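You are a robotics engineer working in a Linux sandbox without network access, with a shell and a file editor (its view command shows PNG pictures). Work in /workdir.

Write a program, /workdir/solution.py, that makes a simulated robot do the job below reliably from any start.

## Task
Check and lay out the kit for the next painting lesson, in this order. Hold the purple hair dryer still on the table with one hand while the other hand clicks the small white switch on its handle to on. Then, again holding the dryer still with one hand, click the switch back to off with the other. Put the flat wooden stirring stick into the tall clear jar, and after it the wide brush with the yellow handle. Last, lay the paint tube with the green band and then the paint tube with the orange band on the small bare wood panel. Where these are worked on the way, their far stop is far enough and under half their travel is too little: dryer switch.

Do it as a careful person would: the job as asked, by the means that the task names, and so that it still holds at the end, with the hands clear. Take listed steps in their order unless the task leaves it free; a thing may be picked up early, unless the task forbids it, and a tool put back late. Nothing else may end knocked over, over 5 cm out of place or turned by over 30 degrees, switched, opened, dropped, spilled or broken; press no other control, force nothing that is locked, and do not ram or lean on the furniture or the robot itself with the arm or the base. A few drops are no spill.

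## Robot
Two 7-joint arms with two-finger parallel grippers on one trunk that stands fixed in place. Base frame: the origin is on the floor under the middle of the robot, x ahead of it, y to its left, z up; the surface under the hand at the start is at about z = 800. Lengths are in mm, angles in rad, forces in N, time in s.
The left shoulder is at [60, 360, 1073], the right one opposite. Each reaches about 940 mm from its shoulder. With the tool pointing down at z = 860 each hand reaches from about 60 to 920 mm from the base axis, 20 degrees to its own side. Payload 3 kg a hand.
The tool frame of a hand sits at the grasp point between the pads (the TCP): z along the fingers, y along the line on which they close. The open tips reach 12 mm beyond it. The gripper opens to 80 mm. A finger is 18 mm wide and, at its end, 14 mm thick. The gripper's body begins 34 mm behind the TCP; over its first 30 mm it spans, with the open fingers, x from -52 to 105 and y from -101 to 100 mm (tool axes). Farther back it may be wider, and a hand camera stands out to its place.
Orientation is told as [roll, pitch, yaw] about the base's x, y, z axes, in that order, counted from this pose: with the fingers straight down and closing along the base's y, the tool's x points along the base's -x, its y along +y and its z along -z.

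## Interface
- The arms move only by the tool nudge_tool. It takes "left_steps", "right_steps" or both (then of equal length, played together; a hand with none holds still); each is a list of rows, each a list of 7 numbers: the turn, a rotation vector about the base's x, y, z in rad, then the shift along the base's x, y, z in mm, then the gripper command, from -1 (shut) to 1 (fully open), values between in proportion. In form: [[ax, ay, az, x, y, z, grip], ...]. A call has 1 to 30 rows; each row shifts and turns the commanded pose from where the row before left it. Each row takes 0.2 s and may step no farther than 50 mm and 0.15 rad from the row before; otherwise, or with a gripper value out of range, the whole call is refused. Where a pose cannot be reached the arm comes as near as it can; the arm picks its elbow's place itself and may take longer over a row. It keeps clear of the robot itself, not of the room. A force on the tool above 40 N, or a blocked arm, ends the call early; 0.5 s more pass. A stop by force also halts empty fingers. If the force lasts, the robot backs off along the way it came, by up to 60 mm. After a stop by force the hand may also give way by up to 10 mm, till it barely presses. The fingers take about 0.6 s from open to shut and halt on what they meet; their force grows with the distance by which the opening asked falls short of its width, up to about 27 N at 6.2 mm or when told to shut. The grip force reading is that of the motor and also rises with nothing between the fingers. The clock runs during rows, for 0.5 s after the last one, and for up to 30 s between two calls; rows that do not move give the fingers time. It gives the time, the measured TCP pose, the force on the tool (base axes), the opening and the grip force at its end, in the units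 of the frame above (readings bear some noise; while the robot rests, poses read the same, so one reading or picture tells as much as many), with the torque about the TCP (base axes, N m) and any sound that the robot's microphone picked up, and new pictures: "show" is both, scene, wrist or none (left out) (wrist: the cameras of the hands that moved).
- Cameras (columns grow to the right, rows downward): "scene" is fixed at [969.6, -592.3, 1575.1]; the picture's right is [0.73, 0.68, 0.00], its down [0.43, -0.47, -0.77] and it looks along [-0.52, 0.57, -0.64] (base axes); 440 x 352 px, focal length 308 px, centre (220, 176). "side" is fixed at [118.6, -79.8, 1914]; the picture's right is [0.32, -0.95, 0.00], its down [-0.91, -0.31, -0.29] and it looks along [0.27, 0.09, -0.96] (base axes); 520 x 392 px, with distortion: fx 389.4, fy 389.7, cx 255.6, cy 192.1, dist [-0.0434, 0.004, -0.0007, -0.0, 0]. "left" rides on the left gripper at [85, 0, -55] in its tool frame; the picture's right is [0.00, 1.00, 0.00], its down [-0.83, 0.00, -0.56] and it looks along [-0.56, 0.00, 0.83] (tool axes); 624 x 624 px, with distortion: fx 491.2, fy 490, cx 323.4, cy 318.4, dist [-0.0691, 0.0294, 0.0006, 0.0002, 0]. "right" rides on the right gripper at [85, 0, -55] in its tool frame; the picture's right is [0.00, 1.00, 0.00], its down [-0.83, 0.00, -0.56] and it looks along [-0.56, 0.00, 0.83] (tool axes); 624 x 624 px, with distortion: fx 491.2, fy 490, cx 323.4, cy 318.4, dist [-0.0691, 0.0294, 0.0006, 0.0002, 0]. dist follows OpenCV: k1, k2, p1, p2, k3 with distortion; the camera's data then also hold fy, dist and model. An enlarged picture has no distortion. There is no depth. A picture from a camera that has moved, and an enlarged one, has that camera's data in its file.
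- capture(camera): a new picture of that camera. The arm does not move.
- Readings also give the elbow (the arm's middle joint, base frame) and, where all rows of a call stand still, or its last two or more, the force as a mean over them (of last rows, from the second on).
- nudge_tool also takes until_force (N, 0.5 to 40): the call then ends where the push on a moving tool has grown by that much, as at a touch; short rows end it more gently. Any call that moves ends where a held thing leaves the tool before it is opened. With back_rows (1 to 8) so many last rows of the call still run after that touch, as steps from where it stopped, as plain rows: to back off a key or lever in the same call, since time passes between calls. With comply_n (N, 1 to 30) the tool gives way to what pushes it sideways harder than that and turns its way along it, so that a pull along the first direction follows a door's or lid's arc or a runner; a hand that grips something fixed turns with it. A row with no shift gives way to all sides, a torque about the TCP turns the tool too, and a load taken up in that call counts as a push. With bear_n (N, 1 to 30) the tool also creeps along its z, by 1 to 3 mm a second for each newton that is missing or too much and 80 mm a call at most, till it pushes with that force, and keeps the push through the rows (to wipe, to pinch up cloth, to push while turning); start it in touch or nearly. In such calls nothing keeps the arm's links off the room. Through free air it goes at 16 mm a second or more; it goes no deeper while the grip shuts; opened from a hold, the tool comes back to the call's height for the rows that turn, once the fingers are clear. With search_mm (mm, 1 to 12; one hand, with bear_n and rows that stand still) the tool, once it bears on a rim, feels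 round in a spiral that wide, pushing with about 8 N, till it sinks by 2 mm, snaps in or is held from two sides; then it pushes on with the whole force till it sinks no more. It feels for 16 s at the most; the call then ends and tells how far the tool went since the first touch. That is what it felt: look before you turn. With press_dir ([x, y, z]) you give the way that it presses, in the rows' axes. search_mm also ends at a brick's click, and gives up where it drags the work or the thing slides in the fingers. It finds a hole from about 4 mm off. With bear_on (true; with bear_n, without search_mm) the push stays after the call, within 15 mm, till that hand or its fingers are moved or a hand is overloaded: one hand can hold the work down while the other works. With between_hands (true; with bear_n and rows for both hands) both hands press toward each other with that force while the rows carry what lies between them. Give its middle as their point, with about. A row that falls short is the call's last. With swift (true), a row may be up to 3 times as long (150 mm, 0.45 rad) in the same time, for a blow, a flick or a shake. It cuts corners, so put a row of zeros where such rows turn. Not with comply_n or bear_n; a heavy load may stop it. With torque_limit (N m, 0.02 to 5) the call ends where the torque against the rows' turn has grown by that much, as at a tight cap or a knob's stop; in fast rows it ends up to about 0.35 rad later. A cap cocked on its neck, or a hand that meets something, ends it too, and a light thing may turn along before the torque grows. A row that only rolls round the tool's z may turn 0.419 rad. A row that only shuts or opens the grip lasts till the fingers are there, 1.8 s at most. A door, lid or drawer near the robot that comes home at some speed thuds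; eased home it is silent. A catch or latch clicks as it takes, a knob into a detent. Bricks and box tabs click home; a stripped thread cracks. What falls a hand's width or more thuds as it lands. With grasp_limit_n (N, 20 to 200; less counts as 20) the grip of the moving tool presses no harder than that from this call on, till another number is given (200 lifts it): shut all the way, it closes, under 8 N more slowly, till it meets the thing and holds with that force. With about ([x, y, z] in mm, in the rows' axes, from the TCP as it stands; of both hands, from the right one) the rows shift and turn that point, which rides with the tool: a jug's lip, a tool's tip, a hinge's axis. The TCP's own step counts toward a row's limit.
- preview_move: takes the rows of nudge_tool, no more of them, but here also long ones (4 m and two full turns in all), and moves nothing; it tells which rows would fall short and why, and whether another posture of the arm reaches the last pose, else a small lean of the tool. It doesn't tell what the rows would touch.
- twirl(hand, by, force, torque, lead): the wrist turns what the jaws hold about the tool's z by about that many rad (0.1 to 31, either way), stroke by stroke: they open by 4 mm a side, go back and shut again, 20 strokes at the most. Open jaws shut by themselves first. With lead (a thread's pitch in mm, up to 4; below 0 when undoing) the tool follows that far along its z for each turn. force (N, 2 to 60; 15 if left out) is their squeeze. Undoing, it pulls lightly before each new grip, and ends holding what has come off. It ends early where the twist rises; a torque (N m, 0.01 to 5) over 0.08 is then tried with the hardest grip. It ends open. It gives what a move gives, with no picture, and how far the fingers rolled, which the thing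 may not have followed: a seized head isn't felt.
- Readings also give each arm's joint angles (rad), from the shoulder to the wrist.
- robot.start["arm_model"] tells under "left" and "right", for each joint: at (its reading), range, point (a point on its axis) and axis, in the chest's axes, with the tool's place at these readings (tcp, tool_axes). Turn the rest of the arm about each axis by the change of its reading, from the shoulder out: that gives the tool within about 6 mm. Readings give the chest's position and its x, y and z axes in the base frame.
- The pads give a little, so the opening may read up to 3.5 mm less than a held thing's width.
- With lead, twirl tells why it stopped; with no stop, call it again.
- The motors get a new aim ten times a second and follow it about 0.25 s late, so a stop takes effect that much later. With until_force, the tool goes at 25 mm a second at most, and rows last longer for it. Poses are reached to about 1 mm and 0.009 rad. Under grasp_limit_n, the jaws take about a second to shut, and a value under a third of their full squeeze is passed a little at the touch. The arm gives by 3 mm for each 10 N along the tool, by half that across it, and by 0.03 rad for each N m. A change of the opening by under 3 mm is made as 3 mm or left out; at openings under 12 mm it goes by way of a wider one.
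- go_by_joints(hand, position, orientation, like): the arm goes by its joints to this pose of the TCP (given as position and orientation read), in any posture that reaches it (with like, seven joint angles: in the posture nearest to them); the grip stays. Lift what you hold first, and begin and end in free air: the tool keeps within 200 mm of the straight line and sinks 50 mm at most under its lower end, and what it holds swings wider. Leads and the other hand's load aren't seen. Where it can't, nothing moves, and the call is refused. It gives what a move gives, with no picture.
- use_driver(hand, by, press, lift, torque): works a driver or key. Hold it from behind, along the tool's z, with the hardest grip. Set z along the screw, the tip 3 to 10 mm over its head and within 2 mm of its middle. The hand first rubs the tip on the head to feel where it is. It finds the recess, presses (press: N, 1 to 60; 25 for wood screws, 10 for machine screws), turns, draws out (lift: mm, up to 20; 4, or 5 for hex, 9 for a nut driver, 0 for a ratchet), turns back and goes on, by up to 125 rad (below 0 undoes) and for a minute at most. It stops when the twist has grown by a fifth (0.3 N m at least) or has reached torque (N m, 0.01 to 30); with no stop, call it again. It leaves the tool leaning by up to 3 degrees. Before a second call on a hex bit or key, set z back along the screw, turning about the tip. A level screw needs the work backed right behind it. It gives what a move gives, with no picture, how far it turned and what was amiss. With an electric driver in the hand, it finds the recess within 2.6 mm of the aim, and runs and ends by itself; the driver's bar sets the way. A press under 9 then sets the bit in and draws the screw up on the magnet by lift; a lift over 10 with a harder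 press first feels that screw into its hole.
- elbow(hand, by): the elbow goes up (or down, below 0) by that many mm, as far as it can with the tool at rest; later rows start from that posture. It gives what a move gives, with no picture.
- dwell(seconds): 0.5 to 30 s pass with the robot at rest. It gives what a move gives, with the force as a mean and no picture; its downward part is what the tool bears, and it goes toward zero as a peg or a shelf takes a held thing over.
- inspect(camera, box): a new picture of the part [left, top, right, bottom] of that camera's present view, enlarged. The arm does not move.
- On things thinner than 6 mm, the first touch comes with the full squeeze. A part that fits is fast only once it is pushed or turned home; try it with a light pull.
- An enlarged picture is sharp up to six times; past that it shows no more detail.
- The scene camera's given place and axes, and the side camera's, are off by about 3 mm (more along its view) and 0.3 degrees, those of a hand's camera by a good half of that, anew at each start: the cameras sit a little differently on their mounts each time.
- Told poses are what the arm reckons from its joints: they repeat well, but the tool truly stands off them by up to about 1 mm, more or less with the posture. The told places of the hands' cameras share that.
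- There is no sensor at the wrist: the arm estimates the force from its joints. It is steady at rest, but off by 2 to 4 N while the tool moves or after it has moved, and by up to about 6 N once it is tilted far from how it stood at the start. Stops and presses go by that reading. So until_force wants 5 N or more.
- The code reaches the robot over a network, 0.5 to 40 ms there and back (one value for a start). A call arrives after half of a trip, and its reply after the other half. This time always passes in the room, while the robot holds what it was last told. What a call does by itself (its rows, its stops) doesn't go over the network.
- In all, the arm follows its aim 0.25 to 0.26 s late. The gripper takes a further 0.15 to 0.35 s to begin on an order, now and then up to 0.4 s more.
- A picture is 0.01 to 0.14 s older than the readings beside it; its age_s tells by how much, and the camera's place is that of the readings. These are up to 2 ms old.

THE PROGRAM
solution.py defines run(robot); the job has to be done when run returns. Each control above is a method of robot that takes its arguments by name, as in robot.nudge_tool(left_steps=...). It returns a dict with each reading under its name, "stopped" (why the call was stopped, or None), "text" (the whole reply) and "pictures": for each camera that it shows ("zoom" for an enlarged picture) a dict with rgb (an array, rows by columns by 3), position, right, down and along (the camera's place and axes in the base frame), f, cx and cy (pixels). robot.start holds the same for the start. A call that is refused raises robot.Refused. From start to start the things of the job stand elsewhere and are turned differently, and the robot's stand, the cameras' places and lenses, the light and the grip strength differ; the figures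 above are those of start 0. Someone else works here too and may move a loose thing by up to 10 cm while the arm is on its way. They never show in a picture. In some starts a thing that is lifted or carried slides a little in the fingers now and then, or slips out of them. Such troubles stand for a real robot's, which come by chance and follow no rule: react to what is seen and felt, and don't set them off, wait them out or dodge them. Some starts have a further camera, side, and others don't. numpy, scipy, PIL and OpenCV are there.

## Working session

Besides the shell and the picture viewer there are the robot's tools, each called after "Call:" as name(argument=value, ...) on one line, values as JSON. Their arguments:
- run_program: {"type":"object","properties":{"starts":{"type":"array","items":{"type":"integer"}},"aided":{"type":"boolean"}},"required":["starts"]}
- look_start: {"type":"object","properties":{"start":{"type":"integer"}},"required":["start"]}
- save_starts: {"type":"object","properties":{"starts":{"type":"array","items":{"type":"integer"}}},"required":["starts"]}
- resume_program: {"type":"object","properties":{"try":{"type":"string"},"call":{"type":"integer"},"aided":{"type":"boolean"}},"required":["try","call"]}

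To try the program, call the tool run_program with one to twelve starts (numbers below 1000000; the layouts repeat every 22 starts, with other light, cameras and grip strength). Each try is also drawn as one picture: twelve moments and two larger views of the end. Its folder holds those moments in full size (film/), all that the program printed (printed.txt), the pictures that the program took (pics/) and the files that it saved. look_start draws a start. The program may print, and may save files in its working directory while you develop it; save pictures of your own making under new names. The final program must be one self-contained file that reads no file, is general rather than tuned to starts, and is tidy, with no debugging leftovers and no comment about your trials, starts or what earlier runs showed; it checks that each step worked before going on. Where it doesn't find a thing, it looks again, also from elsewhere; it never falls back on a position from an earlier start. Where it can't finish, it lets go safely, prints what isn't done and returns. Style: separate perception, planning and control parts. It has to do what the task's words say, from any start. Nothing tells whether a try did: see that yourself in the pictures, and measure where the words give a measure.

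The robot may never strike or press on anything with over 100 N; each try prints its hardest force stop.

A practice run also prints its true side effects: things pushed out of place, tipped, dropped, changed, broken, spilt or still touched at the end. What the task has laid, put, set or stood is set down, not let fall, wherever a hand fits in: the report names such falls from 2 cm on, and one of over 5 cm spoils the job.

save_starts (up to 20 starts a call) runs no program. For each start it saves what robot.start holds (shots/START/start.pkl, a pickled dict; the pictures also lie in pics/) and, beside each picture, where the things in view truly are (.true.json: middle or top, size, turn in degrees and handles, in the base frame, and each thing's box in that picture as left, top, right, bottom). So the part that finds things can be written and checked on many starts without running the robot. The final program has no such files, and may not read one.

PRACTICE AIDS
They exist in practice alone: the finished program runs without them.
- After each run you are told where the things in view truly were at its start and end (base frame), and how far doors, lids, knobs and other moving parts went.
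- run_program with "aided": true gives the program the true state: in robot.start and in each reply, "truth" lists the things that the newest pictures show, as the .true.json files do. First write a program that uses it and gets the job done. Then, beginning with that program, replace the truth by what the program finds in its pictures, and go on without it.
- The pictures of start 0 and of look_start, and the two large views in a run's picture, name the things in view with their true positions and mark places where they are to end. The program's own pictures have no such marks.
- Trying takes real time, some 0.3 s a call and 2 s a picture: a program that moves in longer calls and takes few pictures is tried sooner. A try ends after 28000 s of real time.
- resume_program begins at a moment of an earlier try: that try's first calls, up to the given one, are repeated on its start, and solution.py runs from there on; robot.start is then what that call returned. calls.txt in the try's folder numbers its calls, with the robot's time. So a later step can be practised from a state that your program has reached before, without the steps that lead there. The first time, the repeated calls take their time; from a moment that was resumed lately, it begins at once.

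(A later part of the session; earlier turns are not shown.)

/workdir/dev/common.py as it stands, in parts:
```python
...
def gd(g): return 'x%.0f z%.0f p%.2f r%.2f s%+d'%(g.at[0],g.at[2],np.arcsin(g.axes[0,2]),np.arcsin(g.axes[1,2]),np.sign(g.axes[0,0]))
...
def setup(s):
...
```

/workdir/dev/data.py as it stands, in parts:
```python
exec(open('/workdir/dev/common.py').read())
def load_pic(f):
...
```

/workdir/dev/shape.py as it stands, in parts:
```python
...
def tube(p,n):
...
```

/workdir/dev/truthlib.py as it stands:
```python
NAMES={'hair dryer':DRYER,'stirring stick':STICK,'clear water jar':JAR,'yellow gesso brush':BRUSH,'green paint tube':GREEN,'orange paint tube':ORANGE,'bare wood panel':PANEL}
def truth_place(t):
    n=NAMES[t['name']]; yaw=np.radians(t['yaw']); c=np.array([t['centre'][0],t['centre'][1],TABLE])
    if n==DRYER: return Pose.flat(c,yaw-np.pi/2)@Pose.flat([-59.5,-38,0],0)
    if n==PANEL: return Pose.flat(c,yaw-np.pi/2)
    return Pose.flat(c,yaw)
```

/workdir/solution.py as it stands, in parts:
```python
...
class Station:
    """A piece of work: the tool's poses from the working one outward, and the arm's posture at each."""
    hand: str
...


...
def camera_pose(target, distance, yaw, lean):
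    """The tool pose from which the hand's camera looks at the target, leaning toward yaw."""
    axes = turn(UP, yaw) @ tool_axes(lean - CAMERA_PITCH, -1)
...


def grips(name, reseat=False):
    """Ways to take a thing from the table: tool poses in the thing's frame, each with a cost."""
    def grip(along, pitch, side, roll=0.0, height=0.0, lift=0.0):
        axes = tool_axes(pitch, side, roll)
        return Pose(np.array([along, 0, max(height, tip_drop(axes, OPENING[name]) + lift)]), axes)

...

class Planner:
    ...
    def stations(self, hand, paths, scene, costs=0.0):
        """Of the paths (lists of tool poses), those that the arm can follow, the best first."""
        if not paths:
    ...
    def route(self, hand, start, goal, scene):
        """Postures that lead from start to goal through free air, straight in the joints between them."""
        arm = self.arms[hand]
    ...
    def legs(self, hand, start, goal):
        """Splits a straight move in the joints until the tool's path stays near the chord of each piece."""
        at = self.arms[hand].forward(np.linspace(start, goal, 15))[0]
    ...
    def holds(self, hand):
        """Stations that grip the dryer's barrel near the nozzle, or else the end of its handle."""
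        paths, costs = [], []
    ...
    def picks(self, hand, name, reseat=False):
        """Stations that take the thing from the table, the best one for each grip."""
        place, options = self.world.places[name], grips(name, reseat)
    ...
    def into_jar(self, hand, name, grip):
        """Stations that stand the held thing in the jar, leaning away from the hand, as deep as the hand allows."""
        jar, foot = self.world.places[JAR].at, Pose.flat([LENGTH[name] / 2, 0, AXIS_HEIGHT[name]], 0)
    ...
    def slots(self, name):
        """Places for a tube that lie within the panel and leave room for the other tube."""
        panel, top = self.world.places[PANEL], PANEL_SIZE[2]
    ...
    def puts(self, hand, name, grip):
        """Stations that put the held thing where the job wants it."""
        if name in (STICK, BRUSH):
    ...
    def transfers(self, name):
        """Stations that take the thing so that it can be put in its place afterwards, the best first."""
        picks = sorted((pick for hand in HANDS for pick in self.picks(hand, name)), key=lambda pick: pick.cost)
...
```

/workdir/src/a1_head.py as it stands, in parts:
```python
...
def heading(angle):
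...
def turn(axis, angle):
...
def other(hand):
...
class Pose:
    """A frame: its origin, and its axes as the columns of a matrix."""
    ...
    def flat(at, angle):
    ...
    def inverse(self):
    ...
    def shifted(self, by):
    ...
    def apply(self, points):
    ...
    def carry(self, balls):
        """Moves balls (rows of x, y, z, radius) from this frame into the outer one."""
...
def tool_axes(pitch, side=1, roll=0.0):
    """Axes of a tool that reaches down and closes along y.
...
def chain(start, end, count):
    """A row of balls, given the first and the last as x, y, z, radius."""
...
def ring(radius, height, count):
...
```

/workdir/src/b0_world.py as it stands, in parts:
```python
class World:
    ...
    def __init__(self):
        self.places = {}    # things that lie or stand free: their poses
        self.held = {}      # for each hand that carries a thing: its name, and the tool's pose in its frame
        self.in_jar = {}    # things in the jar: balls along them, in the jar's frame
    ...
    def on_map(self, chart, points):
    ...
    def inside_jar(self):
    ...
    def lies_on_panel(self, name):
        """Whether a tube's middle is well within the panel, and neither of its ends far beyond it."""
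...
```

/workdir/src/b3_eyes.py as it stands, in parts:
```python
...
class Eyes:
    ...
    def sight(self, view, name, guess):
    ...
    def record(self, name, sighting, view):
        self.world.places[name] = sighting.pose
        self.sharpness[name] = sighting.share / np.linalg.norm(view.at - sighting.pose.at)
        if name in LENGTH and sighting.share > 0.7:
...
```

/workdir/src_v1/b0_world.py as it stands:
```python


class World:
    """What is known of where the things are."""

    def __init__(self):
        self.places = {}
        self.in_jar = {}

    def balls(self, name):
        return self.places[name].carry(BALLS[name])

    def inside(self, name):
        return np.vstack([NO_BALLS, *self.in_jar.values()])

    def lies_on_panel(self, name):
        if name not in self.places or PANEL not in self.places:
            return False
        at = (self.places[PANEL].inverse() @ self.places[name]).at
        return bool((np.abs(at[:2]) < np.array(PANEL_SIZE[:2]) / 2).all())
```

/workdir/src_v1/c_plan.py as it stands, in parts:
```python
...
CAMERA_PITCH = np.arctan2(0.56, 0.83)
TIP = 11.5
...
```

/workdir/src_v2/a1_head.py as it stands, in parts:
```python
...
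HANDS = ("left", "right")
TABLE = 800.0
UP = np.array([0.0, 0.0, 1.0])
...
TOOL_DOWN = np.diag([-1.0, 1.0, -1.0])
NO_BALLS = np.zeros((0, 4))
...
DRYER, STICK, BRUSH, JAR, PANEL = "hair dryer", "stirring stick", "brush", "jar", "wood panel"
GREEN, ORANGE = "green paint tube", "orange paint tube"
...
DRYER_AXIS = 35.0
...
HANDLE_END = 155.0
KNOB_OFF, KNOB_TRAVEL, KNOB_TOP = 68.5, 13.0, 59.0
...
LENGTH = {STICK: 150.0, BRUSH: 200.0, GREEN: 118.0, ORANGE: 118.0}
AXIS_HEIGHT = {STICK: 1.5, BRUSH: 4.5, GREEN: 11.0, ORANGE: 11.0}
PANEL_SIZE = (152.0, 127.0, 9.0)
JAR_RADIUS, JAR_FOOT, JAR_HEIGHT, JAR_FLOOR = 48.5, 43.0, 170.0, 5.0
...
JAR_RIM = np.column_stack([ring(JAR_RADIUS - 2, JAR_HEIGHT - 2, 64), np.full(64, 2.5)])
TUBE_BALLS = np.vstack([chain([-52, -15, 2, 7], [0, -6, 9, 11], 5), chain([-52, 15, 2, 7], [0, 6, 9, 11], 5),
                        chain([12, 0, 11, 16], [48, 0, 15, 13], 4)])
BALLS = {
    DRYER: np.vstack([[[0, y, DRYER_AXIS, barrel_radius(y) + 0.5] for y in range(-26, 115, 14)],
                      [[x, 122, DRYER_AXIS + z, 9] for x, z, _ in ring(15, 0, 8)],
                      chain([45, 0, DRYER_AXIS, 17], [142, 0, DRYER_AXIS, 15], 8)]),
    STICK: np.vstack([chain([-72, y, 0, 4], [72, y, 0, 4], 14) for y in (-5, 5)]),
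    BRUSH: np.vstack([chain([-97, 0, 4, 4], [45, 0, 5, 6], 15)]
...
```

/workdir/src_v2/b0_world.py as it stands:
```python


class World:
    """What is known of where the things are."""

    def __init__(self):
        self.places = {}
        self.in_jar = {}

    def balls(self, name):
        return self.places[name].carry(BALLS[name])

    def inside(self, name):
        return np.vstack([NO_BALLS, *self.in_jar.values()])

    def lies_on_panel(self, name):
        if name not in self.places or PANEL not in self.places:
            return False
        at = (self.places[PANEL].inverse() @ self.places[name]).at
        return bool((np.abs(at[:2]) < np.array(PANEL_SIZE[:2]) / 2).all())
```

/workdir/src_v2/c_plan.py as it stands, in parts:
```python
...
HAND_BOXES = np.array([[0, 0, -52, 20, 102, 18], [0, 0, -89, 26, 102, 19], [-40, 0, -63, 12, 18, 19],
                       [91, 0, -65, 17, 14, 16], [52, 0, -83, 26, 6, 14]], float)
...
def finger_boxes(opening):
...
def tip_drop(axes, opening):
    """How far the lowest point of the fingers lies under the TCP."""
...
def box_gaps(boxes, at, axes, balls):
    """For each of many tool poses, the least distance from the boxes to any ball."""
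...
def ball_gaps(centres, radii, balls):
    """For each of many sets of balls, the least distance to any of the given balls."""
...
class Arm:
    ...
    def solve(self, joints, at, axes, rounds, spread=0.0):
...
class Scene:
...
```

```bash
cd /workdir && cat > src/d_task.py <<'E'


# ======================================================================================
# Planning: where the hands go
# ======================================================================================

SWIVELS = (0.0, -0.7, 0.7)
OPENING = {DRYER: 72.0, STICK: 34.0, BRUSH: 30.0, GREEN: 52.0, ORANGE: 52.0}
LET_GO = {STICK: 25.0, BRUSH: 24.0, GREEN: 45.0, ORANGE: 45.0}
GOAL = {STICK: JAR, BRUSH: JAR, GREEN: PANEL, ORANGE: PANEL}
KNOB_OPENING = 26.0
HOVER = 130.0


@dataclass
class Station:
    """A piece of work: the tool's poses from the working one outward, and the arm's posture at each."""
    hand: str
    poses: list
    joints: np.ndarray
    cost: float
    option: int
    grip: Pose = None
    draw: np.ndarray = None


def stack(poses):
    return np.array([pose.at for pose in poses]), np.array([pose.axes for pose in poses])


def raised(pose, *heights):
    return [pose] + [pose.shifted(UP * height) for height in heights]


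def cheapest(stations):
    return sorted(stations, key=lambda station: station.cost)


def one_each(stations):
    """Of sorted stations, the best for each option."""
    best = {}
    for station in stations:
        best.setdefault(station.option, station)
    return list(best.values())


def camera_pose(target, distance, yaw, lean):
    """The tool pose from which the hand's camera looks at the target, leaning toward yaw."""
    axes = turn(UP, yaw) @ tool_axes(lean - CAMERA_PITCH, -1)
    along = np.sin(lean) * heading(yaw) - np.cos(lean) * UP
    return Pose(np.asarray(target) - distance * along - axes @ MOUNT.at, axes)


def grips(name, reseat=False):
    """Ways to take a thing from the table: tool poses in the thing's frame, each with a cost.

    The stick and the brush are taken at one end to go into the jar, or anywhere just to be turned round.
    """
    def grip(along, pitch, side, roll=0.0, lift=0.0):
        axes = tool_axes(pitch, side, roll)
        return Pose(np.array([along, 0, tip_drop(axes, OPENING[name]) + lift]), axes)

    if name in TUBES:
        return [(grip(along, pitch, side, roll, 7 - 22 * abs(roll)), abs(along - 20) / 25 + 2 * pitch ** 2 + 40 * roll ** 2)
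                for along in (20, 32, 8) for pitch in (0, -0.25, 0.25, -0.5, 0.5, -0.7, 0.7) for side in (1, -1)
                for roll in (0, -0.1, 0.1, -0.2, 0.2)]
    if reseat:
        places = (0, -30, 30, -60, 60) if name == STICK else (22, 0, -25, -50, -70)
        return [(grip(along, pitch, side), abs(along - places[0]) / 60 + pitch ** 2) for along in places
                for pitch in (0, -0.35, 0.35, -0.6, 0.6) for side in (1, -1)]
    if name == STICK:
        ends = [Pose.flat([0, 0, 0], angle) for angle in (0, np.pi)]
        return [(end @ grip(inset - 75, pitch, 1), 0.0) for end in ends for inset in (10, 22)
                for pitch in (0.8, 0.7, 0.58, 0.42)]
    return [(grip(inset - 100, pitch, side), abs(inset - 30) / 30) for inset in (30, 20, 42)
            for pitch, side in ((0.7, 1), (0.5, 1), (0.3, 1), (0.1, 1), (0.25, -1))]


class Planner:
    """Chooses postures and paths, given where the things are."""

    def __init__(self, arms, world):
        self.arms, self.world = arms, world
        self.rests = {hand: arm.reach((arm.points[0] + [270, -10 * arm.inward, 230])[None], TOOL_DOWN[None], 0.0)[0][0]
                      for hand, arm in arms.items()}

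    def scene(self, hand, partner=None, target=None, without=(), **state):
        """The obstacles for one arm. The other arm is taken to rest, unless its bulk is given as partner."""
        if partner is None:
            partner = self.arms[other(hand)].bulk(self.rests[other(hand)])
        balls = {name: self.world.balls(name) for name in self.world.places if name not in without}
        touched, tall = balls.pop(target, NO_BALLS), balls.pop(JAR, NO_BALLS)
        if JAR not in self.world.places and JAR in self.world.lately:
            tall = np.column_stack([self.world.lately[JAR] + ring(70, JAR_HEIGHT - 50, 8), np.full(8, 75.0)])
        return Scene(np.vstack([NO_BALLS, *balls.values()]), tall, partner, touched, **state)

    def stations(self, hand, paths, scene, costs=0.0):
        """Of the paths (lists of tool poses), those that the arm can follow, the best first."""
        if not paths:
            return []
        arm, count = self.arms[hand], len(paths)
        index = np.tile(np.arange(count), len(SWIVELS))
        cost = np.broadcast_to(np.asarray(costs, float), count)[index]
        trail = []
        for stage in range(len(paths[0])):
            at, axes = stack([path[stage] for path in paths])
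            if trail:
                joints, found = arm.solve(trail[-1], at[index], axes[index], 5)
            else:
                joints, found = arm.reach(at[index], axes[index], np.repeat(SWIVELS, count))
            cost = cost + np.where(found, arm.strain(joints), np.inf) / len(paths[0])
            keep = np.isfinite(cost)
            room = arm.room(joints[keep], scene) if keep.any() else np.zeros(0)
            cost[keep] += np.where(room > 0, 0.002 * np.maximum(0, 20 - room) ** 2, np.inf)
            keep = np.isfinite(cost)
            if not keep.any():
                return []
            index, cost, trail = index[keep], cost[keep], [each[keep] for each in trail + [joints]]
        trail = np.stack(trail, 1)
        return [Station(hand, paths[index[k]], trail[k], float(cost[k]), int(index[k])) for k in np.argsort(cost)]

    # ---- getting about ----

    def route(self, hand, start, goal, scene):
        """Postures that lead from start to goal through free air, straight in the joints between them."""
        arm = self.arms[hand]
        ends = np.array([start, goal])
        slack = np.minimum(arm.room(ends, scene), 12.0) - 2
        at, axes, _, _ = arm.forward(ends)
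        floor = min(at[:, 2].min() - 15, TABLE + 130)

        def fine(postures):
            from_ends = np.abs(postures[:, None] - ends).max(2)
            needed = np.minimum((slack + 60 * from_ends).min(1), 20.0)
            return (arm.forward(postures)[0][:, 2] > floor) & (arm.room(postures, scene) > needed)

        def free(a, b):
            return fine(np.linspace(a, b, int(np.abs(b - a).max() / 0.04) + 2)).all()

        def length(*postures):
            return np.linalg.norm(np.diff(postures, axis=0) * [1, 1, 1, 1, 0.6, 0.6, 0.3], axis=1).sum()

        if free(start, goal):
            return [goal]
        rng = np.random.default_rng(0)
        lifted = np.vstack([arm.solve(ends, at + UP * height, axes, 8)[0] for height in (80, 160, 260)])
        spread = np.linspace(0.1, 1.0, 300)[:, None]
        drawn = start + rng.random((300, 1)) * (goal - start) + spread * (rng.normal(size=(300, 7)) - np.eye(7)[1] / 2)
        vias = np.vstack([lifted, np.clip(drawn, arm.low + 0.25, arm.high - 0.25)])
        vias = sorted(vias[np.isfinite(arm.strain(vias)) & fine(vias)], key=lambda via: length(start, via, goal))
        firsts, lasts = [], []
        for via in vias[:70]:
            reached, leads_on = free(start, via), free(via, goal)
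            if reached and leads_on:
                return [via, goal]
            for pair in [(via, last) for last in lasts[:3] if reached] + [(first, via) for first in firsts[:3] if leads_on]:
                if free(*pair):
                    return [*pair, goal]
            firsts += [via] * int(reached)
            lasts += [via] * int(leads_on)
        return None

    def legs(self, hand, start, goal):
        """Splits a straight move in the joints until the tool's path stays near the chord of each piece."""
        at = self.arms[hand].forward(np.linspace(start, goal, 15))[0]
        stray = np.linalg.norm(at - np.linspace(at[0], at[-1], 15), axis=1).max()
        if stray < 130 and at[:, 2].min() > min(at[0, 2], at[-1, 2]) - 25:
            return [goal]
        middle = (start + goal) / 2
        return self.legs(hand, start, middle) + self.legs(hand, middle, goal)

    def views(self, hand, now, target, scene, distances, leans):
        """Stations from which the hand's camera sees the target, with the other arm out of the line of sight."""
        choices = list(itertools.product(distances, leans, np.linspace(-np.pi, np.pi, 16, endpoint=False)))
        poses = [camera_pose(target, far, yaw, lean) for far, lean, yaw in choices]
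        lines = np.array([np.linspace((pose @ MOUNT).at, target, 10)[:-1] for pose in poses])
        hidden = np.clip(1 - ball_gaps(lines, np.zeros(9), scene.partner) / 50, 0, 2)
        costs = 3 * hidden + [3 * (lean - leans[0]) ** 2 + (far - distances[0]) / 200 for far, lean, _ in choices]
        return cheapest(replace(station, cost=station.cost + 0.25 * np.linalg.norm(station.joints[0] - now))
                        for station in self.stations(hand, [[pose] for pose in poses], scene, costs))

    def sweep(self, station):
        """Balls round an arm in all its postures at a station."""
        return np.vstack([self.arms[station.hand].bulk(joints) for joints in station.joints])

    # ---- the dryer ----

    def holds(self, hand):
        """Stations that grip the dryer's barrel near the nozzle, or else the end of its handle."""
        paths, costs = [], []
        sites = [([0, along, DRYER_AXIS], -np.pi / 2, abs(along - 104) / 25) for along in (104, 94, 116)]
        sites.append(([HANDLE_END - 18, 0, DRYER_AXIS], np.pi, 1.5))
        for (at, yaw, cost), pitch, side, roll in itertools.product(
                sites, (0.15, 0.3, 0.45, 0.6, 0.75), (1, -1), (0, -0.2, 0.2, -0.4, 0.4, -0.55, 0.55)):
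            pose = self.world.places[DRYER] @ Pose.flat(at, yaw) @ Pose(np.zeros(3), tool_axes(pitch, side, roll))
            if pose.at[2] - tip_drop(pose.axes, OPENING[DRYER]) > TABLE + 4:
                back = pose.shifted(-45 * pose.axes[:, 2])
                paths.append([pose, back, back.shifted(UP * 90)])
                costs.append(cost + pitch ** 2 + 3 * roll ** 2)
        return self.stations(hand, paths, self.scene(hand, target=DRYER, opening=OPENING[DRYER]), costs)

    def clicks(self, hand, partner):
        """Stations that pinch the switch's knob by its sides; their grip is in a frame on the knob's top."""
        knob = self.world.places[DRYER] @ Pose.flat([KNOB_OFF, 0, KNOB_TOP], 0)
        pinches, costs = [], []
        for pitch, side, roll in itertools.product((0, -0.15, 0.15, -0.3, 0.3, -0.45), (1, -1), (0, 0.1, 0.2, -0.1, -0.2)):
            axes = tool_axes(pitch, side, roll)
            height = tip_drop(tool_axes(pitch, side), 0) - 4.8 + 3 * abs(roll)
            pinches.append(Pose(np.r_[-(TIP - 3) * axes[:2, 2], height], axes))
            costs.append(8 * pitch ** 2 + 40 * roll ** 2)
        paths = [[(knob @ pinch).shifted(-(KNOB_TRAVEL + 3) * knob.axes[:, 0]), *raised(knob @ pinch, 45, 100)]
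                 for pinch in pinches]
        scene = self.scene(hand, partner, DRYER, opening=KNOB_OPENING)
        return [replace(station, grip=pinches[station.option]) for station in self.stations(hand, paths, scene, costs)]

    def holds_to_click(self, holders=HANDS):
        """Stations that hold the dryer and leave the other hand room to work its switch, the best first."""
        plans = []
        for holder in holders:
            holds = self.holds(holder)
            if not holds:
                continue
            postures, extras = np.array([hold.joints[0] for hold in holds]), np.full(len(holds), np.inf)
            for click in self.clicks(other(holder), NO_BALLS):
                open_ones = np.nonzero(extras > click.cost)[0]
                if not len(open_ones) or click.cost > extras.min() + 3:
                    break
                bulk = np.vstack([self.arms[click.hand].bulk(joints, KNOB_OPENING) for joints in click.joints])
                room = self.arms[holder].room(postures[open_ones], Scene(NO_BALLS, NO_BALLS, bulk, opening=55.0))
                costs = np.where(room > 0, click.cost + 0.004 * np.maximum(0, 25 - room) ** 2, np.inf)
                extras[open_ones] = np.minimum(extras[open_ones], costs)
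            plans += [replace(hold, cost=hold.cost + extra) for hold, extra in zip(holds, extras) if np.isfinite(extra)]
        return cheapest(plans)

    # ---- picking up and putting down ----

    def cord_in_jaws(self, name, pose):
        """A cost for the black cord lying where the fingers would shut."""
        half = OPENING[name] / 2
        swept = [[x, side * y, TIP - 3] for x in np.linspace(-9, 9, 5) for side in (-1, 1)
                 for y in np.linspace(half - 9, half + 14, 8)]
        return min(25 * self.world.on_map(self.world.dark, pose.apply(swept)).mean(), 0.5 if name in TUBES else 4.0)

    def drawn_out(self, pick, name):
        """The pick, with the pull that draws the thing out from under the cord before it is lifted."""
        crossed = self.world.crossed[name]
        way = np.sign(pick.grip.at[0] - crossed)
        draw = way * (LENGTH[name] / 2 + way * crossed + 15) * self.world.places[name].axes[:, 0] + 20 * UP
        path = [pick.poses[0].shifted(part * draw) for part in (0, 0.5, 1)]
        scene = self.scene(pick.hand, without=(name,), opening=LET_GO[name])
        load = self.world.balls(name)
        gap = ball_gaps((load[:, :3] + draw)[None], load[:, 3], np.vstack([scene.things, scene.tall]))[0]
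        if not self.stations(pick.hand, [path + [path[-1].shifted(UP * HOVER)]], scene):
            return replace(pick, cost=pick.cost + 8)
        return replace(pick, draw=draw, cost=pick.cost + 4 * (gap < 0) + (way < 0))

    def picks(self, hand, name, reseat=False):
        """Stations that take the thing from the table, the best one for each grip."""
        place, options, crossed = self.world.places[name], grips(name, reseat), self.world.crossed.get(name)
        paths = [raised(place @ grip, 30, HOVER) for grip, _ in options]
        costs = [cost + self.cord_in_jaws(name, path[0]) for (_, cost), path in zip(options, paths)]
        scene = self.scene(hand, target=name, opening=OPENING[name])
        if crossed is not None:
            cord = chain([crossed, -40, 2 * AXIS_HEIGHT[name], 4], [crossed, 40, 2 * AXIS_HEIGHT[name], 4], 14)
            scene = replace(scene, things=np.vstack([scene.things, place.carry(cord)]))
        picks = [replace(pick, grip=options[pick.option][0]) for pick in one_each(self.stations(hand, paths, scene, costs))]
        return picks if crossed is None else cheapest(self.drawn_out(pick, name) for pick in picks[:12])

    def into_jar(self, hand, name, grip):
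        """Stations that stand the held thing in the jar, leaning away from the hand, as deep as the hand allows."""
        jar, foot = self.world.places[JAR].at, Pose.flat([LENGTH[name] / 2, 0, AXIS_HEIGHT[name]], 0)
        if grip.at[0] > 0:
            foot = Pose.flat([0, 0, 0], np.pi) @ foot
        held = foot.inverse() @ grip
        boxes = np.vstack([HAND_BOXES, finger_boxes(LET_GO[name])])
        heights = np.arange(JAR_FLOOR, 60, 1.5)
        inside = self.world.inside_jar()
        paths, costs = [], []
        for lean, forward, aside in itertools.product((0.25, 0.12), (-20, -8, 4), (0, -14, 14) if len(inside) else (0,)):
            axes = turn([0, 1, 0], lean) @ np.array([[0, 0, -1.0], [0, -1, 0], [-1, 0, 0]])
            pose = Pose(np.array([forward, aside, 0.0]), axes) @ held
            gaps = box_gaps(boxes, pose.at + heights[:, None] * UP, np.tile(pose.axes, (len(heights), 1, 1)), JAR_RIM)
            clear = np.minimum.accumulate(gaps[::-1])[::-1] > 5
            if not clear.any():
                continue
            height = heights[clear.argmax()]
            fall = height - JAR_FLOOR
            shaft = np.array([forward, aside, height]) - np.linspace(0, JAR_HEIGHT - height, 12)[:, None] * axes[:, 0]
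            wall = JAR_FOOT - 3 + (JAR_RADIUS - JAR_FOOT) * shaft[:, 2] / JAR_HEIGHT - np.hypot(shaft[:, 0], shaft[:, 1])
            if fall > 36 or wall.min() < 14:
                continue
            mouth = pose.shifted([-forward, -aside, JAR_HEIGHT + 25])
            for yaw in np.linspace(-np.pi, np.pi, 16, endpoint=False):
                frame = Pose.flat(jar, yaw)
                deep, high = frame @ pose.shifted(UP * height), frame @ mouth
                crowding = ball_gaps(frame.apply(shaft[:8])[None], np.full(8, 8.0), inside)[0]
                paths.append([deep, deep.shifted((high.at - deep.at) / 2), high])
                costs.append((fall / 12) ** 2 + 0.02 * max(0, 22 - wall.min()) ** 2 + 0.01 * max(0, 10 - crowding) ** 2)
        stations = self.stations(hand, paths, self.scene(hand, without=(name, JAR), opening=LET_GO[name]), costs)
        if not stations:
            return []
        _, _, centres, radii = self.arms[hand].links(np.array([station.joints[0] for station in stations]))
        return [station for station, gap in zip(stations, ball_gaps(centres, radii, self.world.balls(JAR))) if gap > 15]

    def lays(self, hand, name, grip, places):
        """Stations that lay the held thing at one of the places, each given with a cost."""
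        paths = [raised(place @ grip, 30, 100) for place, _ in places]
        scene = self.scene(hand, without=(name, PANEL), opening=LET_GO[name])
        return self.stations(hand, paths, scene, [cost for _, cost in places])

    def slots(self, name):
        """Places for a tube that lie within the panel and leave room for the other tube."""
        panel, top = self.world.places[PANEL], PANEL_SIZE[2]
        fellow = ORANGE if name == GREEN else GREEN
        if not self.world.lies_on_panel(fellow):
            return ([(panel @ Pose.flat([0, y, top], yaw), 0.0) for y in (-31, 31) for yaw in (0, np.pi)]
                    + [(panel @ Pose.flat([x, 0, top], yaw), 1.5) for x in (-38, 38) for yaw in (-np.pi / 2, np.pi / 2)])
        taken, options = panel.inverse().carry(self.world.balls(fellow)), []
        for x, y, yaw in itertools.product(np.arange(-45, 46, 7.5), np.arange(-37.5, 38, 7.5), np.radians(np.arange(0, 360, 15))):
            slot = Pose.flat([x, y, top], yaw)
            balls = slot.carry(TUBE_BALLS)
            edge = (np.array(PANEL_SIZE[:2]) / 2 - np.abs(balls[:, :2]) - balls[:, 3:]).min()
            if edge > -12:
                gap = ball_gaps(balls[None, :, :3], balls[:, 3], taken)[0]
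                if gap > 3:
                    options.append((panel @ slot, 0.012 * max(0, 12 - edge) ** 2 + 0.006 * max(0, 24 - gap) ** 2))
        return sorted(options, key=lambda option: option[1])[:60]

    def spots(self, name, near):
        """Places on the bare table with room for the thing, each with a cost that favours those near a point."""
        half = LENGTH[name] / 2 + 12
        patch = np.array([[x, y, 0] for x in np.arange(-half, half + 1, 5) for y in np.arange(-30, 31, 6)])
        scene, options = self.scene(HANDS[0], without=(name,)), []
        for x, y, yaw in itertools.product(np.arange(300, 700, 40), np.arange(-400, 441, 40), np.radians(np.arange(0, 360, 30))):
            spot = Pose.flat([x, y, TABLE], yaw)
            if self.world.on_map(self.world.bare, spot.apply(patch)).mean() > 0.96:
                balls = spot.carry(BALLS[name])
                gaps = [ball_gaps(balls[None, :, :3], balls[:, 3], rivals)[0] for rivals in (scene.things, scene.tall)]
                if gaps[0] > 25 and gaps[1] > 50:
                    options.append((spot, np.linalg.norm((spot.at - near)[:2]) / 250))
        return sorted(options, key=lambda option: option[1])[:300]

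    def puts(self, hand, name, grip):
        """Stations that put the held thing where the job wants it."""
        return self.into_jar(hand, name, grip) if GOAL[name] == JAR else self.lays(hand, name, grip, self.slots(name))

    def transfers(self, name, hands=HANDS):
        """Stations that take the thing so that it can be put in its place afterwards, the best first."""
        plans = []
        for hand in hands:
            best = np.inf
            for pick in self.picks(hand, name)[:14]:
                if pick.cost > best - 0.3:
                    break
                puts = self.puts(hand, name, pick.grip)
                if puts:
                    plans.append(replace(pick, cost=pick.cost + puts[0].cost))
                    best = min(best, plans[-1].cost)
        return cheapest(plans)

    def handy_spots(self, name):
        """Places on the table from which the thing could go straight to its goal, each with a cost."""
        spots, handy = self.spots(name, self.world.places[name].at), []
        for hand in HANDS:
            ways = []
            for grip, cost in sorted(grips(name), key=lambda option: option[1])[:4]:
                puts = self.puts(hand, name, grip)
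                if puts:
                    ways.append((cost + puts[0].cost, grip))
            for cost, grip in sorted(ways, key=lambda way: way[0])[:2]:
                paths = [raised(spot @ grip, HOVER) for spot, _ in spots]
                scene = self.scene(hand, without=(name,), opening=OPENING[name] + 20)
                handy += [(spots[station.option][0], cost + station.cost)
                          for station in one_each(self.stations(hand, paths, scene, [far for _, far in spots]))]
        return sorted(handy, key=lambda option: option[1])[:80]

    def reseats(self, name, spots):
        """Stations that take the thing so that it can be laid at one of the spots, the best first."""
        plans = []
        for hand in HANDS:
            for pick in self.picks(hand, name, reseat=True)[:5]:
                lays = self.lays(hand, name, pick.grip, spots)
                if lays:
                    plans.append(replace(pick, cost=pick.cost + lays[0].cost))
        return cheapest(plans)
E
python - <<'E'
s=open('/workdir/src/b0_world.py').read()
s=s.replace('''        self.held = {} ''','''        self.lately = {}    # where each thing was last known to be
        self.held = {} ''')
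open('/workdir/src/b0_world.py','w').write(s)
s=open('/workdir/src/b3_eyes.py').read()
s=s.replace('''        self.world.places[name] = sighting.pose
''','''        self.world.places[name], self.world.lately[name] = sighting.pose, sighting.pose.at
''')
open('/workdir/src/b3_eyes.py','w').write(s)
E
cat > dev/t_plan.py <<'E'
exec(open('/workdir/dev/common.py').read())
for s in map(int,sys.argv[1:]):
    st,arms,w,P=setup(s); t0=time.time()
    if s%22==20: w.crossed[GREEN]=12.5
    hs=P.holds_to_click()
    def rt(h,q,start=None,**k):
        t=time.time(); r=P.route(h,P.rests[h] if start is None else start,q,P.scene(h,**k)); return 'route%s/%.1f'%(len(r) if r else 'NONE',time.time()-t)
    if hs:
        h=hs[0]; g=w.places[DRYER].inverse()@h.poses[0]; t1=time.time(); b=arms[h.hand].bulk(h.joints[0],52); c=P.clicks(other(h.hand),b)
        print(s,'hold',h.hand,'%.1f'%h.cost,g.at,g.axes[:,2],rt(h.hand,h.joints[-1]),*(('click %.1f'%c[0].cost,gd(c[0].grip),rt(c[0].hand,c[0].joints[-1],partner=b)) if c else ('NO CLICK',)),'t%.1f'%(t1-t0))
    else: print(s,'NO PAIR')
    for n in (STICK,BRUSH,GREEN,ORANGE):
        t0=time.time(); pl=P.transfers(n)
        if not pl:
            sp=P.handy_spots(n); rs=P.reseats(n,sp)
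            if not rs: print('   NO',n,len(sp)); continue
            l=P.lays(rs[0].hand,n,rs[0].grip,sp)[0]; old=w.places[n]; w.places[n]=sp[l.option][0]
            print('   reseat',n,rs[0].hand,gd(rs[0].grip),'%.1f'%rs[0].cost,old.at[:2],round(old.yaw,1),'->',w.places[n].at[:2],round(w.places[n].yaw,1),'t%.1f'%(time.time()-t0)); t0=time.time(); pl=P.transfers(n)
            if not pl: print('   STILL NO'); continue
        t1=time.time(); p=pl[0]; put=P.puts(p.hand,n,p.grip)[0]; o=put.poses[0]@p.grip.inverse()
        r1=rt(p.hand,p.joints[-1]); del w.places[n]; r2=rt(p.hand,put.joints[-1],p.joints[-1],load=p.grip.inverse().carry(BALLS[n]))
        g=w.places[GOAL[n]].at+UP*(110 if GOAL[n]==JAR else 0); H=other(p.hand)
        vs=P.views(H,P.rests[H],g,P.scene(H,P.sweep(put)),(420,520,640),(.6,.4,.8,1.))
        print('  ',n[:6],p.hand,'cost %.1f put %.1f'%(p.cost,put.cost),gd(p.grip),'' if p.draw is None else p.draw,r1,r2,'watch',('%.1f'%vs[0].cost,int(np.linalg.norm((vs[0].poses[0]@MOUNT).at-g)),rt(H,vs[0].joints[0],partner=arms[p.hand].bulk(put.joints[-1]))) if vs else 'NONE','t%.1f'%(t1-t0),flush=True)
        if n in TUBES: w.places[n]=o
E
python dev/t_plan.py $(seq 0 10) > tmp/o1.txt 2>&1 & python dev/t_plan.py $(seq 11 21) > tmp/o2.txt 2>&1; wait; cat tmp/o1.txt tmp/o2.txt | cut -c1-170
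```

```text
0 hold left 1.8 [  0. 116.  35.] [ 0.16 -0.56 -0.81] route1/0.0 click 0.6 x-0 z7 p0.00 r0.10 s-1 route1/0.0 t4.8
   stirri left cost 3.1 put 2.6 x-65 z13 p0.80 r0.00 s+1  route1/0.0 route3/0.2 watch ('1.9', 420, 'route1/0.0') t0.9
   brush left cost 0.1 put 0.1 x-70 z13 p0.30 r0.00 s+1  route1/0.0 route2/0.2 watch ('1.7', 420, 'route1/0.0') t0.2
   green  left cost 0.0 put 0.0 x20 z18 p0.00 r0.00 s-1  route1/0.0 route1/0.0 watch ('1.4', 520, 'route1/0.0') t0.5
   orange right cost 0.1 put 0.1 x20 z18 p0.00 r0.00 s+1  route1/0.0 route1/0.0 watch ('2.9', 420, 'route1/0.0') t0.5
1 hold left 2.0 [  0. 116.  35.] [ 0.16 -0.56 -0.81] route1/0.0 click 0.6 x-0 z7 p0.00 r0.10 s-1 route1/0.0 t6.4
   stirri left cost 3.4 put 2.6 x65 z13 p-0.80 r0.00 s-1  route1/0.0 route3/0.1 watch ('1.8', 420, 'route2/0.1') t1.1
   reseat brush right x22 z12 p0.00 r0.00 s+1 0.6 [251. 124.] -1.6 -> [380.  40.] -2.6 t2.6
   brush left cost 0.1 put 0.1 x-70 z13 p0.30 r0.00 s+1  route1/0.0 route2/0.2 watch ('2.2', 420, 'route1/0.0') t0.4
   green  left cost 0.0 put 0.0 x20 z18 p0.00 r0.00 s-1  route1/0.0 route1/0.0 watch ('2.0', 420, 'route1/0.0') t0.5
   orange right cost 0.1 put 0.1 x20 z18 p0.00 r0.00 s+1  route1/0.0 route1/0.0 watch ('2.5', 420, 'route1/0.0') t0.7
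2 hold left 2.3 [  0. 116.  35.] [ 0.   -0.68 -0.73] route1/0.0 click 0.8 x1 z8 p-0.15 r0.00 s-1 route1/0.0 t4.8
   reseat stirring stick right x0 z12 p0.00 r0.00 s+1 3.5 [462.  64.] 2.4 -> [420.  40.] 0.5 t2.8
   stirri left cost 3.2 put 2.6 x-65 z13 p0.80 r0.00 s+1  route1/0.0 route3/0.1 watch ('2.1', 420, 'route1/0.0') t0.6
   reseat brush right x0 z13 p-0.35 r0.00 s-1 4.0 [341. 337.] 2.7 -> [380. 440.] -2.1 t2.0
   brush left cost 0.0 put 0.0 x-70 z13 p0.50 r0.00 s+1  route1/0.0 route2/0.3 watch ('1.9', 420, 'route2/0.1') t0.1
   green  left cost 1.6 put 0.0 x20 z22 p0.00 r0.20 s-1  route1/0.0 route1/0.0 watch ('2.1', 420, 'route1/0.0') t0.4
   orange right cost 0.1 put 0.1 x20 z18 p0.00 r0.00 s-1  route1/0.0 route1/0.0 watch ('2.6', 419, 'route1/0.0') t0.5
3 hold left 1.8 [  0. 116.  35.] [ 0.16 -0.56 -0.81] route1/0.0 click 0.6 x-0 z7 p0.00 r0.10 s-1 route1/0.0 t3.7
   stirri left cost 5.0 put 4.5 x65 z13 p-0.58 r0.00 s-1  route1/0.0 route2/0.2 watch ('2.1', 420, 'route1/0.0') t0.6
   brush right cost 0.2 put 0.2 x-70 z13 p0.30 r0.00 s+1  route1/0.0 route2/0.1 watch ('0.8', 420, 'route1/0.0') t0.2
   green  left cost 0.5 put 0.3 x20 z20 p-0.25 r0.00 s+1  route1/0.0 route1/0.0 watch ('3.4', 420, 'route1/0.0') t0.6
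   orange right cost 1.1 put 0.6 x20 z21 p-0.25 r-0.10 s+1  route1/0.0 route1/0.0 watch ('3.5', 420, 'route1/0.0') t1.3
4 hold left 2.0 [  0. 116.  35.] [ 0.16 -0.56 -0.81] route1/0.0 click 0.6 x-0 z7 p0.00 r0.10 s-1 route1/0.0 t4.3
   stirri right cost 4.7 put 4.6 x-65 z13 p0.58 r0.00 s+1  route1/0.0 route2/0.1 watch ('0.8', 420, 'route1/0.0') t0.3
   brush left cost 0.1 put 0.1 x-70 z13 p0.30 r0.00 s+1  route1/0.0 route2/0.2 watch ('3.0', 420, 'route1/0.0') t0.2
   green  right cost 1.1 put 0.0 x20 z20 p0.50 r0.00 s+1  route1/0.0 route1/0.0 watch ('3.4', 520, 'route1/0.0') t0.6
   orange right cost 0.2 put 0.1 x20 z18 p0.00 r0.00 s-1  route1/0.0 route1/0.0 watch ('3.0', 420, 'route1/0.0') t0.5
5 hold left 4.4 [  0. 116.  35.] [-0.18 -0.43 -0.88] route1/0.0 click 2.8 x4 z9 p-0.45 r0.09 s+1 route1/0.0 t2.7
   stirri right cost 3.3 put 2.6 x-65 z13 p0.80 r0.00 s+1  route1/0.0 route2/0.1 watch ('2.4', 420, 'route1/0.0') t0.9
   brush right cost 4.8 put 4.0 x-58 z12 p0.10 r0.00 s+1  route1/0.0 route3/0.1 watch ('2.5', 520, 'route3/0.1') t0.1
   green  left cost 0.4 put 0.0 x20 z20 p-0.25 r0.00 s-1  route1/0.0 route1/0.0 watch ('1.2', 420, 'route1/0.0') t0.4
   orange right cost 0.2 put 0.1 x20 z20 p0.25 r0.00 s-1  route1/0.0 route1/0.0 watch ('2.7', 420, 'route1/0.0') t0.4
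6 hold left 2.0 [  0. 116.  35.] [ 0.16 -0.56 -0.81] route1/0.0 click 0.6 x-0 z7 p0.00 r0.10 s-1 route1/0.0 t4.4
   stirri left cost 3.1 put 2.7 x65 z13 p-0.80 r0.00 s-1  route1/0.0 route3/0.1 watch ('2.0', 420, 'route1/0.0') t1.0
   brush left cost 0.1 put 0.1 x-70 z13 p0.30 r0.00 s+1  route1/0.0 route3/0.2 watch ('3.3', 420, 'route1/0.0') t0.2
   green  right cost 0.0 put 0.0 x20 z18 p0.00 r0.00 s+1  route1/0.0 route1/0.0 watch ('2.7', 420, 'route1/0.0') t0.6
   orange right cost 0.1 put 0.1 x20 z18 p0.00 r0.00 s-1  route1/0.0 route1/0.0 watch ('1.6', 520, 'route1/0.0') t0.6
7 hold left 1.9 [  0. 116.  35.] [ 0.16 -0.56 -0.81] route1/0.0 click 0.6 x-0 z7 p0.00 r0.10 s-1 route1/0.0 t4.7
   stirri right cost 3.2 put 2.7 x65 z13 p-0.80 r0.00 s-1  route1/0.0 route3/0.2 watch ('1.1', 419, 'route1/0.0') t0.8
   brush left cost 0.3 put 0.0 x-70 z13 p0.70 r0.00 s+1  route2/0.1 route3/0.1 watch ('1.9', 420, 'route2/0.1') t0.2
   green  left cost 0.0 put 0.0 x20 z18 p0.00 r0.00 s+1  route1/0.0 route1/0.0 watch ('2.3', 420, 'route1/0.0') t0.5
   orange right cost 0.1 put 0.1 x20 z18 p0.00 r0.00 s-1  route1/0.0 route1/0.0 watch ('2.0', 420, 'route1/0.0') t0.6
8 hold left 1.8 [  0. 116.  35.] [ 0.16 -0.56 -0.81] route1/0.0 click 0.6 x-0 z7 p0.00 r0.10 s-1 route1/0.0 t4.1
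   stirri right cost 4.2 put 3.5 x-65 z13 p0.70 r0.00 s+1  route1/0.0 route2/0.1 watch ('1.1', 420, 'route1/0.0') t0.7
   brush left cost 0.1 put 0.1 x-70 z13 p0.30 r0.00 s+1  route1/0.0 route2/0.2 watch ('2.1', 420, 'route1/0.0') t0.4
   green  left cost 0.0 put 0.0 x20 z18 p0.00 r0.00 s+1  route1/0.0 route1/0.0 watch ('2.3', 420, 'route1/0.0') t0.6
   orange right cost 1.2 put 0.2 x20 z22 p0.50 r0.09 s+1  route1/0.0 route1/0.0 watch ('3.1', 420, 'route1/0.0') t0.5
9 hold left 2.0 [  0. 116.  35.] [ 0.16 -0.56 -0.81] route1/0.0 click 0.6 x-0 z7 p0.00 r0.10 s-1 route1/0.0 t4.8
   stirri right cost 3.1 put 2.6 x-65 z13 p0.80 r0.00 s+1  route1/0.0 route2/0.2 watch ('1.1', 420, 'route1/0.0') t0.8
   brush left cost 0.1 put 0.1 x-70 z13 p0.30 r0.00 s+1  route1/0.0 route2/0.2 watch ('2.5', 420, 'route2/0.1') t0.2
   green  left cost 0.1 put 0.0 x20 z18 p0.00 r0.00 s+1  route1/0.0 route1/0.0 watch ('2.7', 420, 'route1/0.0') t0.3
   orange right cost 0.8 put 0.0 x20 z20 p0.00 r-0.10 s+1  route1/0.0 route1/0.0 watch ('1.4', 420, 'route1/0.0') t0.4
10 hold left 1.9 [  0. 116.  35.] [ 0.16 -0.56 -0.81] route1/0.0 click 0.6 x-0 z7 p0.00 r0.10 s-1 route1/0.0 t4.8
   stirri right cost 3.3 put 2.6 x-65 z13 p0.80 r0.00 s+1  route1/0.0 route2/0.1 watch ('1.2', 420, 'route1/0.0') t0.7
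   brush left cost 0.1 put 0.0 x-70 z13 p0.70 r0.00 s+1  route1/0.0 route2/0.2 watch ('1.4', 420, 'route1/0.0') t0.2
   green  right cost 0.0 put 0.0 x20 z18 p0.00 r0.00 s-1  route1/0.0 route1/0.0 watch ('3.1', 420, 'route1/0.0') t0.6
   orange right cost 0.3 put 0.1 x20 z20 p0.25 r0.00 s-1  route1/0.0 route1/0.0 watch ('2.6', 420, 'route1/0.0') t0.5
11 hold left 1.9 [  0. 116.  35.] [ 0.16 -0.56 -0.81] route1/0.0 click 0.6 x-0 z7 p0.00 r0.10 s-1 route1/0.0 t5.6
   stirri left cost 3.2 put 2.6 x-65 z13 p0.80 r0.00 s+1  route1/0.0 route3/0.2 watch ('2.2', 420, 'route1/0.0') t1.0
   brush right cost 1.8 put 0.1 x-80 z13 p0.70 r0.00 s+1  route1/0.0 route3/0.2 watch ('0.3', 420, 'route1/0.0') t0.1
   green  left cost 0.0 put 0.0 x20 z18 p0.00 r0.00 s-1  route1/0.0 route1/0.0 watch ('2.5', 420, 'route1/0.0') t0.5
   orange right cost 0.1 put 0.1 x20 z18 p0.00 r0.00 s+1  route1/0.0 route1/0.0 watch ('1.6', 520, 'route1/0.0') t0.5
12 hold left 1.8 [  0. 116.  35.] [ 0.16 -0.56 -0.81] route1/0.0 click 0.6 x-0 z7 p0.00 r0.10 s-1 route1/0.0 t3.3
   stirri right cost 4.0 put 3.5 x65 z13 p-0.70 r0.00 s-1  route1/0.0 route2/0.1 watch ('1.1', 420, 'route1/0.0') t0.5
   brush right cost 0.2 put 0.2 x-70 z13 p0.30 r0.00 s+1  route1/0.0 route2/0.1 watch ('0.6', 420, 'route1/0.0') t0.3
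   green  left cost 0.0 put 0.0 x20 z18 p0.00 r0.00 s-1  route1/0.0 route1/0.0 watch ('3.1', 420, 'route1/0.0') t0.4
   orange right cost 0.1 put 0.1 x20 z18 p0.00 r0.00 s+1  route1/0.0 route1/0.0 watch ('1.6', 520, 'route1/0.0') t0.4
13 hold left 2.0 [  0. 116.  35.] [ 0.16 -0.56 -0.81] route1/0.0 click 0.6 x-0 z7 p0.00 r0.10 s-1 route1/0.0 t4.2
   stirri right cost 3.2 put 2.6 x-65 z13 p0.80 r0.00 s+1  route1/0.0 route2/0.1 watch ('1.1', 419, 'route1/0.0') t0.5
   brush left cost 0.1 put 0.1 x-70 z13 p0.30 r0.00 s+1  route1/0.0 route3/0.2 watch ('2.9', 420, 'route1/0.0') t0.2
   green  left cost 0.0 put 0.0 x20 z18 p0.00 r0.00 s+1  route1/0.0 route1/0.0 watch ('2.1', 420, 'route1/0.0') t0.3
   orange right cost 0.1 put 0.1 x20 z18 p0.00 r0.00 s-1  route1/0.0 route1/0.0 watch ('1.6', 520, 'route1/0.0') t0.4
14 hold left 2.3 [ -0. 116.  35.] [ 0.16 -0.56 -0.81] route1/0.0 click 0.6 x-0 z7 p0.00 r0.10 s-1 route1/0.0 t3.6
   stirri left cost 3.2 put 2.6 x65 z13 p-0.80 r0.00 s-1  route2/0.1 route3/0.1 watch ('1.7', 420, 'route1/0.0') t0.4
   NO brush 80
   green  left cost 0.0 put 0.0 x20 z18 p0.00 r0.00 s+1  route1/0.0 route1/0.0 watch ('3.1', 420, 'route1/0.0') t0.4
   orange right cost 0.1 put 0.1 x20 z18 p0.00 r0.00 s+1  route1/0.0 route1/0.0 watch ('1.7', 520, 'route1/0.0') t0.9
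15 hold left 1.9 [  0. 116.  35.] [ 0.16 -0.56 -0.81] route1/0.0 click 0.6 x-0 z7 p0.00 r0.10 s-1 route1/0.0 t3.8
   stirri left cost 6.3 put 5.7 x-65 z13 p0.42 r0.00 s+1  route1/0.0 route3/0.1 watch ('1.8', 420, 'route1/0.0') t0.2
   reseat brush left x22 z13 p-0.35 r0.00 s-1 0.4 [400. 155.] -1.7 -> [380. 120.] -1.0 t2.2
   brush right cost 0.2 put 0.2 x-70 z13 p0.30 r0.00 s+1  route1/0.0 route3/0.1 watch ('0.7', 420, 'route1/0.0') t0.1
   green  right cost 0.4 put 0.0 x20 z20 p0.25 r0.00 s-1  route1/0.0 route1/0.0 watch ('1.6', 419, 'route1/0.0') t0.4
   orange right cost 1.1 put 0.1 x20 z18 p0.00 r0.00 s+1  route1/0.0 route1/0.0 watch ('2.3', 420, 'route1/0.0') t0.4
16 hold left 2.0 [  0. 116.  35.] [ 0.16 -0.56 -0.81] route1/0.0 click 0.6 x-0 z7 p0.00 r0.10 s-1 route1/0.0 t5.1
   stirri left cost 3.2 put 2.6 x-65 z13 p0.80 r0.00 s+1  route1/0.0 route3/0.2 watch ('1.7', 420, 'route1/0.0') t0.6
   brush right cost 0.8 put 0.3 x-80 z12 p0.10 r0.00 s+1  route1/0.0 route3/0.1 watch ('0.4', 420, 'route1/0.0') t0.2
   green  left cost 0.0 put 0.0 x20 z18 p0.00 r0.00 s-1  route1/0.0 route1/0.0 watch ('1.4', 420, 'route1/0.0') t0.4
   orange right cost 0.2 put 0.1 x20 z20 p0.25 r0.00 s-1  route1/0.0 route1/0.0 watch ('2.7', 419, 'route1/0.0') t0.4
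17 hold left 2.6 [  0. 116.  35.] [ 0.16 -0.56 -0.81] route2/0.1 click 0.6 x-0 z7 p0.00 r0.10 s-1 route1/0.0 t3.6
   stirri right cost 3.3 put 2.6 x65 z13 p-0.80 r0.00 s-1  route1/0.0 route2/0.1 watch ('1.1', 420, 'route1/0.0') t0.8
   brush left cost 0.1 put 0.1 x-70 z13 p0.30 r0.00 s+1  route1/0.0 route2/0.2 watch ('3.0', 420, 'route1/0.0') t0.2
   green  left cost 0.0 put 0.0 x20 z18 p0.00 r0.00 s+1  route1/0.0 route1/0.0 watch ('2.1', 420, 'route1/0.0') t0.3
   orange right cost 0.2 put 0.1 x20 z20 p0.25 r0.00 s-1  route1/0.0 route1/0.0 watch ('1.8', 420, 'route1/0.0') t0.4
18 hold left 1.9 [ -0. 116.  35.] [ 0.16 -0.56 -0.81] route1/0.0 click 0.7 x-0 z7 p0.00 r0.10 s-1 route1/0.0 t3.2
   stirri left cost 3.1 put 2.6 x-65 z13 p0.80 r0.00 s+1  route1/0.0 route2/0.1 watch ('2.1', 420, 'route1/0.0') t1.1
   brush right cost 0.4 put 0.2 x-70 z13 p0.30 r0.00 s+1  route2/0.1 route3/0.4 watch ('0.6', 420, 'route1/0.0') t0.2
   green  right cost 0.1 put 0.0 x20 z20 p0.25 r0.00 s+1  route1/0.0 route2/0.1 watch ('1.7', 419, 'route1/0.0') t0.5
   orange right cost 1.1 put 0.6 x20 z20 p0.50 r0.00 s-1  route1/0.0 route1/0.0 watch ('2.8', 420, 'route1/0.0') t1.4
19 hold left 1.8 [  0. 116.  35.] [ 0.16 -0.56 -0.81] route1/0.0 click 0.6 x-0 z7 p0.00 r0.10 s-1 route1/0.0 t4.1
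   stirri right cost 3.2 put 2.6 x65 z13 p-0.80 r0.00 s-1  route1/0.0 route2/0.1 watch ('1.2', 420, 'route2/0.1') t0.5
   brush left cost 0.1 put 0.1 x-70 z13 p0.30 r0.00 s+1  route1/0.0 route3/0.1 watch ('2.1', 420, 'route1/0.0') t0.3
   green  left cost 0.0 put 0.0 x20 z18 p0.00 r0.00 s+1  route1/0.0 route1/0.0 watch ('3.1', 420, 'route1/0.0') t0.5
   orange right cost 0.2 put 0.1 x20 z20 p0.25 r0.00 s+1  route1/0.0 route1/0.0 watch ('1.6', 419, 'route1/0.0') t0.5
20 hold right 1.8 [  0. 116.  35.] [ 0.15 -0.68 -0.72] route1/0.0 click 0.2 x-0 z7 p0.00 r0.00 s-1 route1/0.0 t4.5
   stirri right cost 3.1 put 2.6 x-65 z13 p0.80 r0.00 s+1  route1/0.0 route2/0.2 watch ('1.1', 420, 'route1/0.0') t1.4
   brush left cost 0.1 put 0.1 x-70 z13 p0.30 r0.00 s+1  route1/0.0 route3/0.2 watch ('3.2', 420, 'route1/0.0') t0.3
   green  left cost 0.7 put 0.0 x32 z20 p-0.25 r0.00 s-1 [ 17.98 -84.61  20.  ] route1/0.0 route1/0.0 watch ('0.5', 420, 'route1/0.0') t0.5
   orange right cost 0.1 put 0.1 x20 z18 p0.00 r0.00 s+1  route1/0.0 route1/0.0 watch ('2.9', 420, 'route1/0.0') t0.5
21 hold left 1.9 [  0. 116.  35.] [ 0.16 -0.56 -0.81] route1/0.0 click 0.6 x-0 z7 p0.00 r0.10 s-1 route1/0.0 t4.9
   stirri right cost 6.4 put 6.3 x-65 z13 p0.42 r0.00 s+1  route1/0.0 route2/0.1 watch ('1.3', 420, 'route2/0.1') t0.5
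   brush left cost 0.1 put 0.1 x-70 z13 p0.30 r0.00 s+1  route1/0.0 route2/0.1 watch ('1.7', 420, 'route1/0.0') t0.4
   green  left cost 1.1 put 0.0 x20 z21 p0.25 r0.10 s-1  route1/0.0 route1/0.0 watch ('3.0', 420, 'route1/0.0') t0.4
   orange right cost 0.2 put 0.1 x20 z20 p0.25 r0.00 s+1  route1/0.0 route1/0.0 watch ('1.4', 419, 'route1/0.0') t1.1
```

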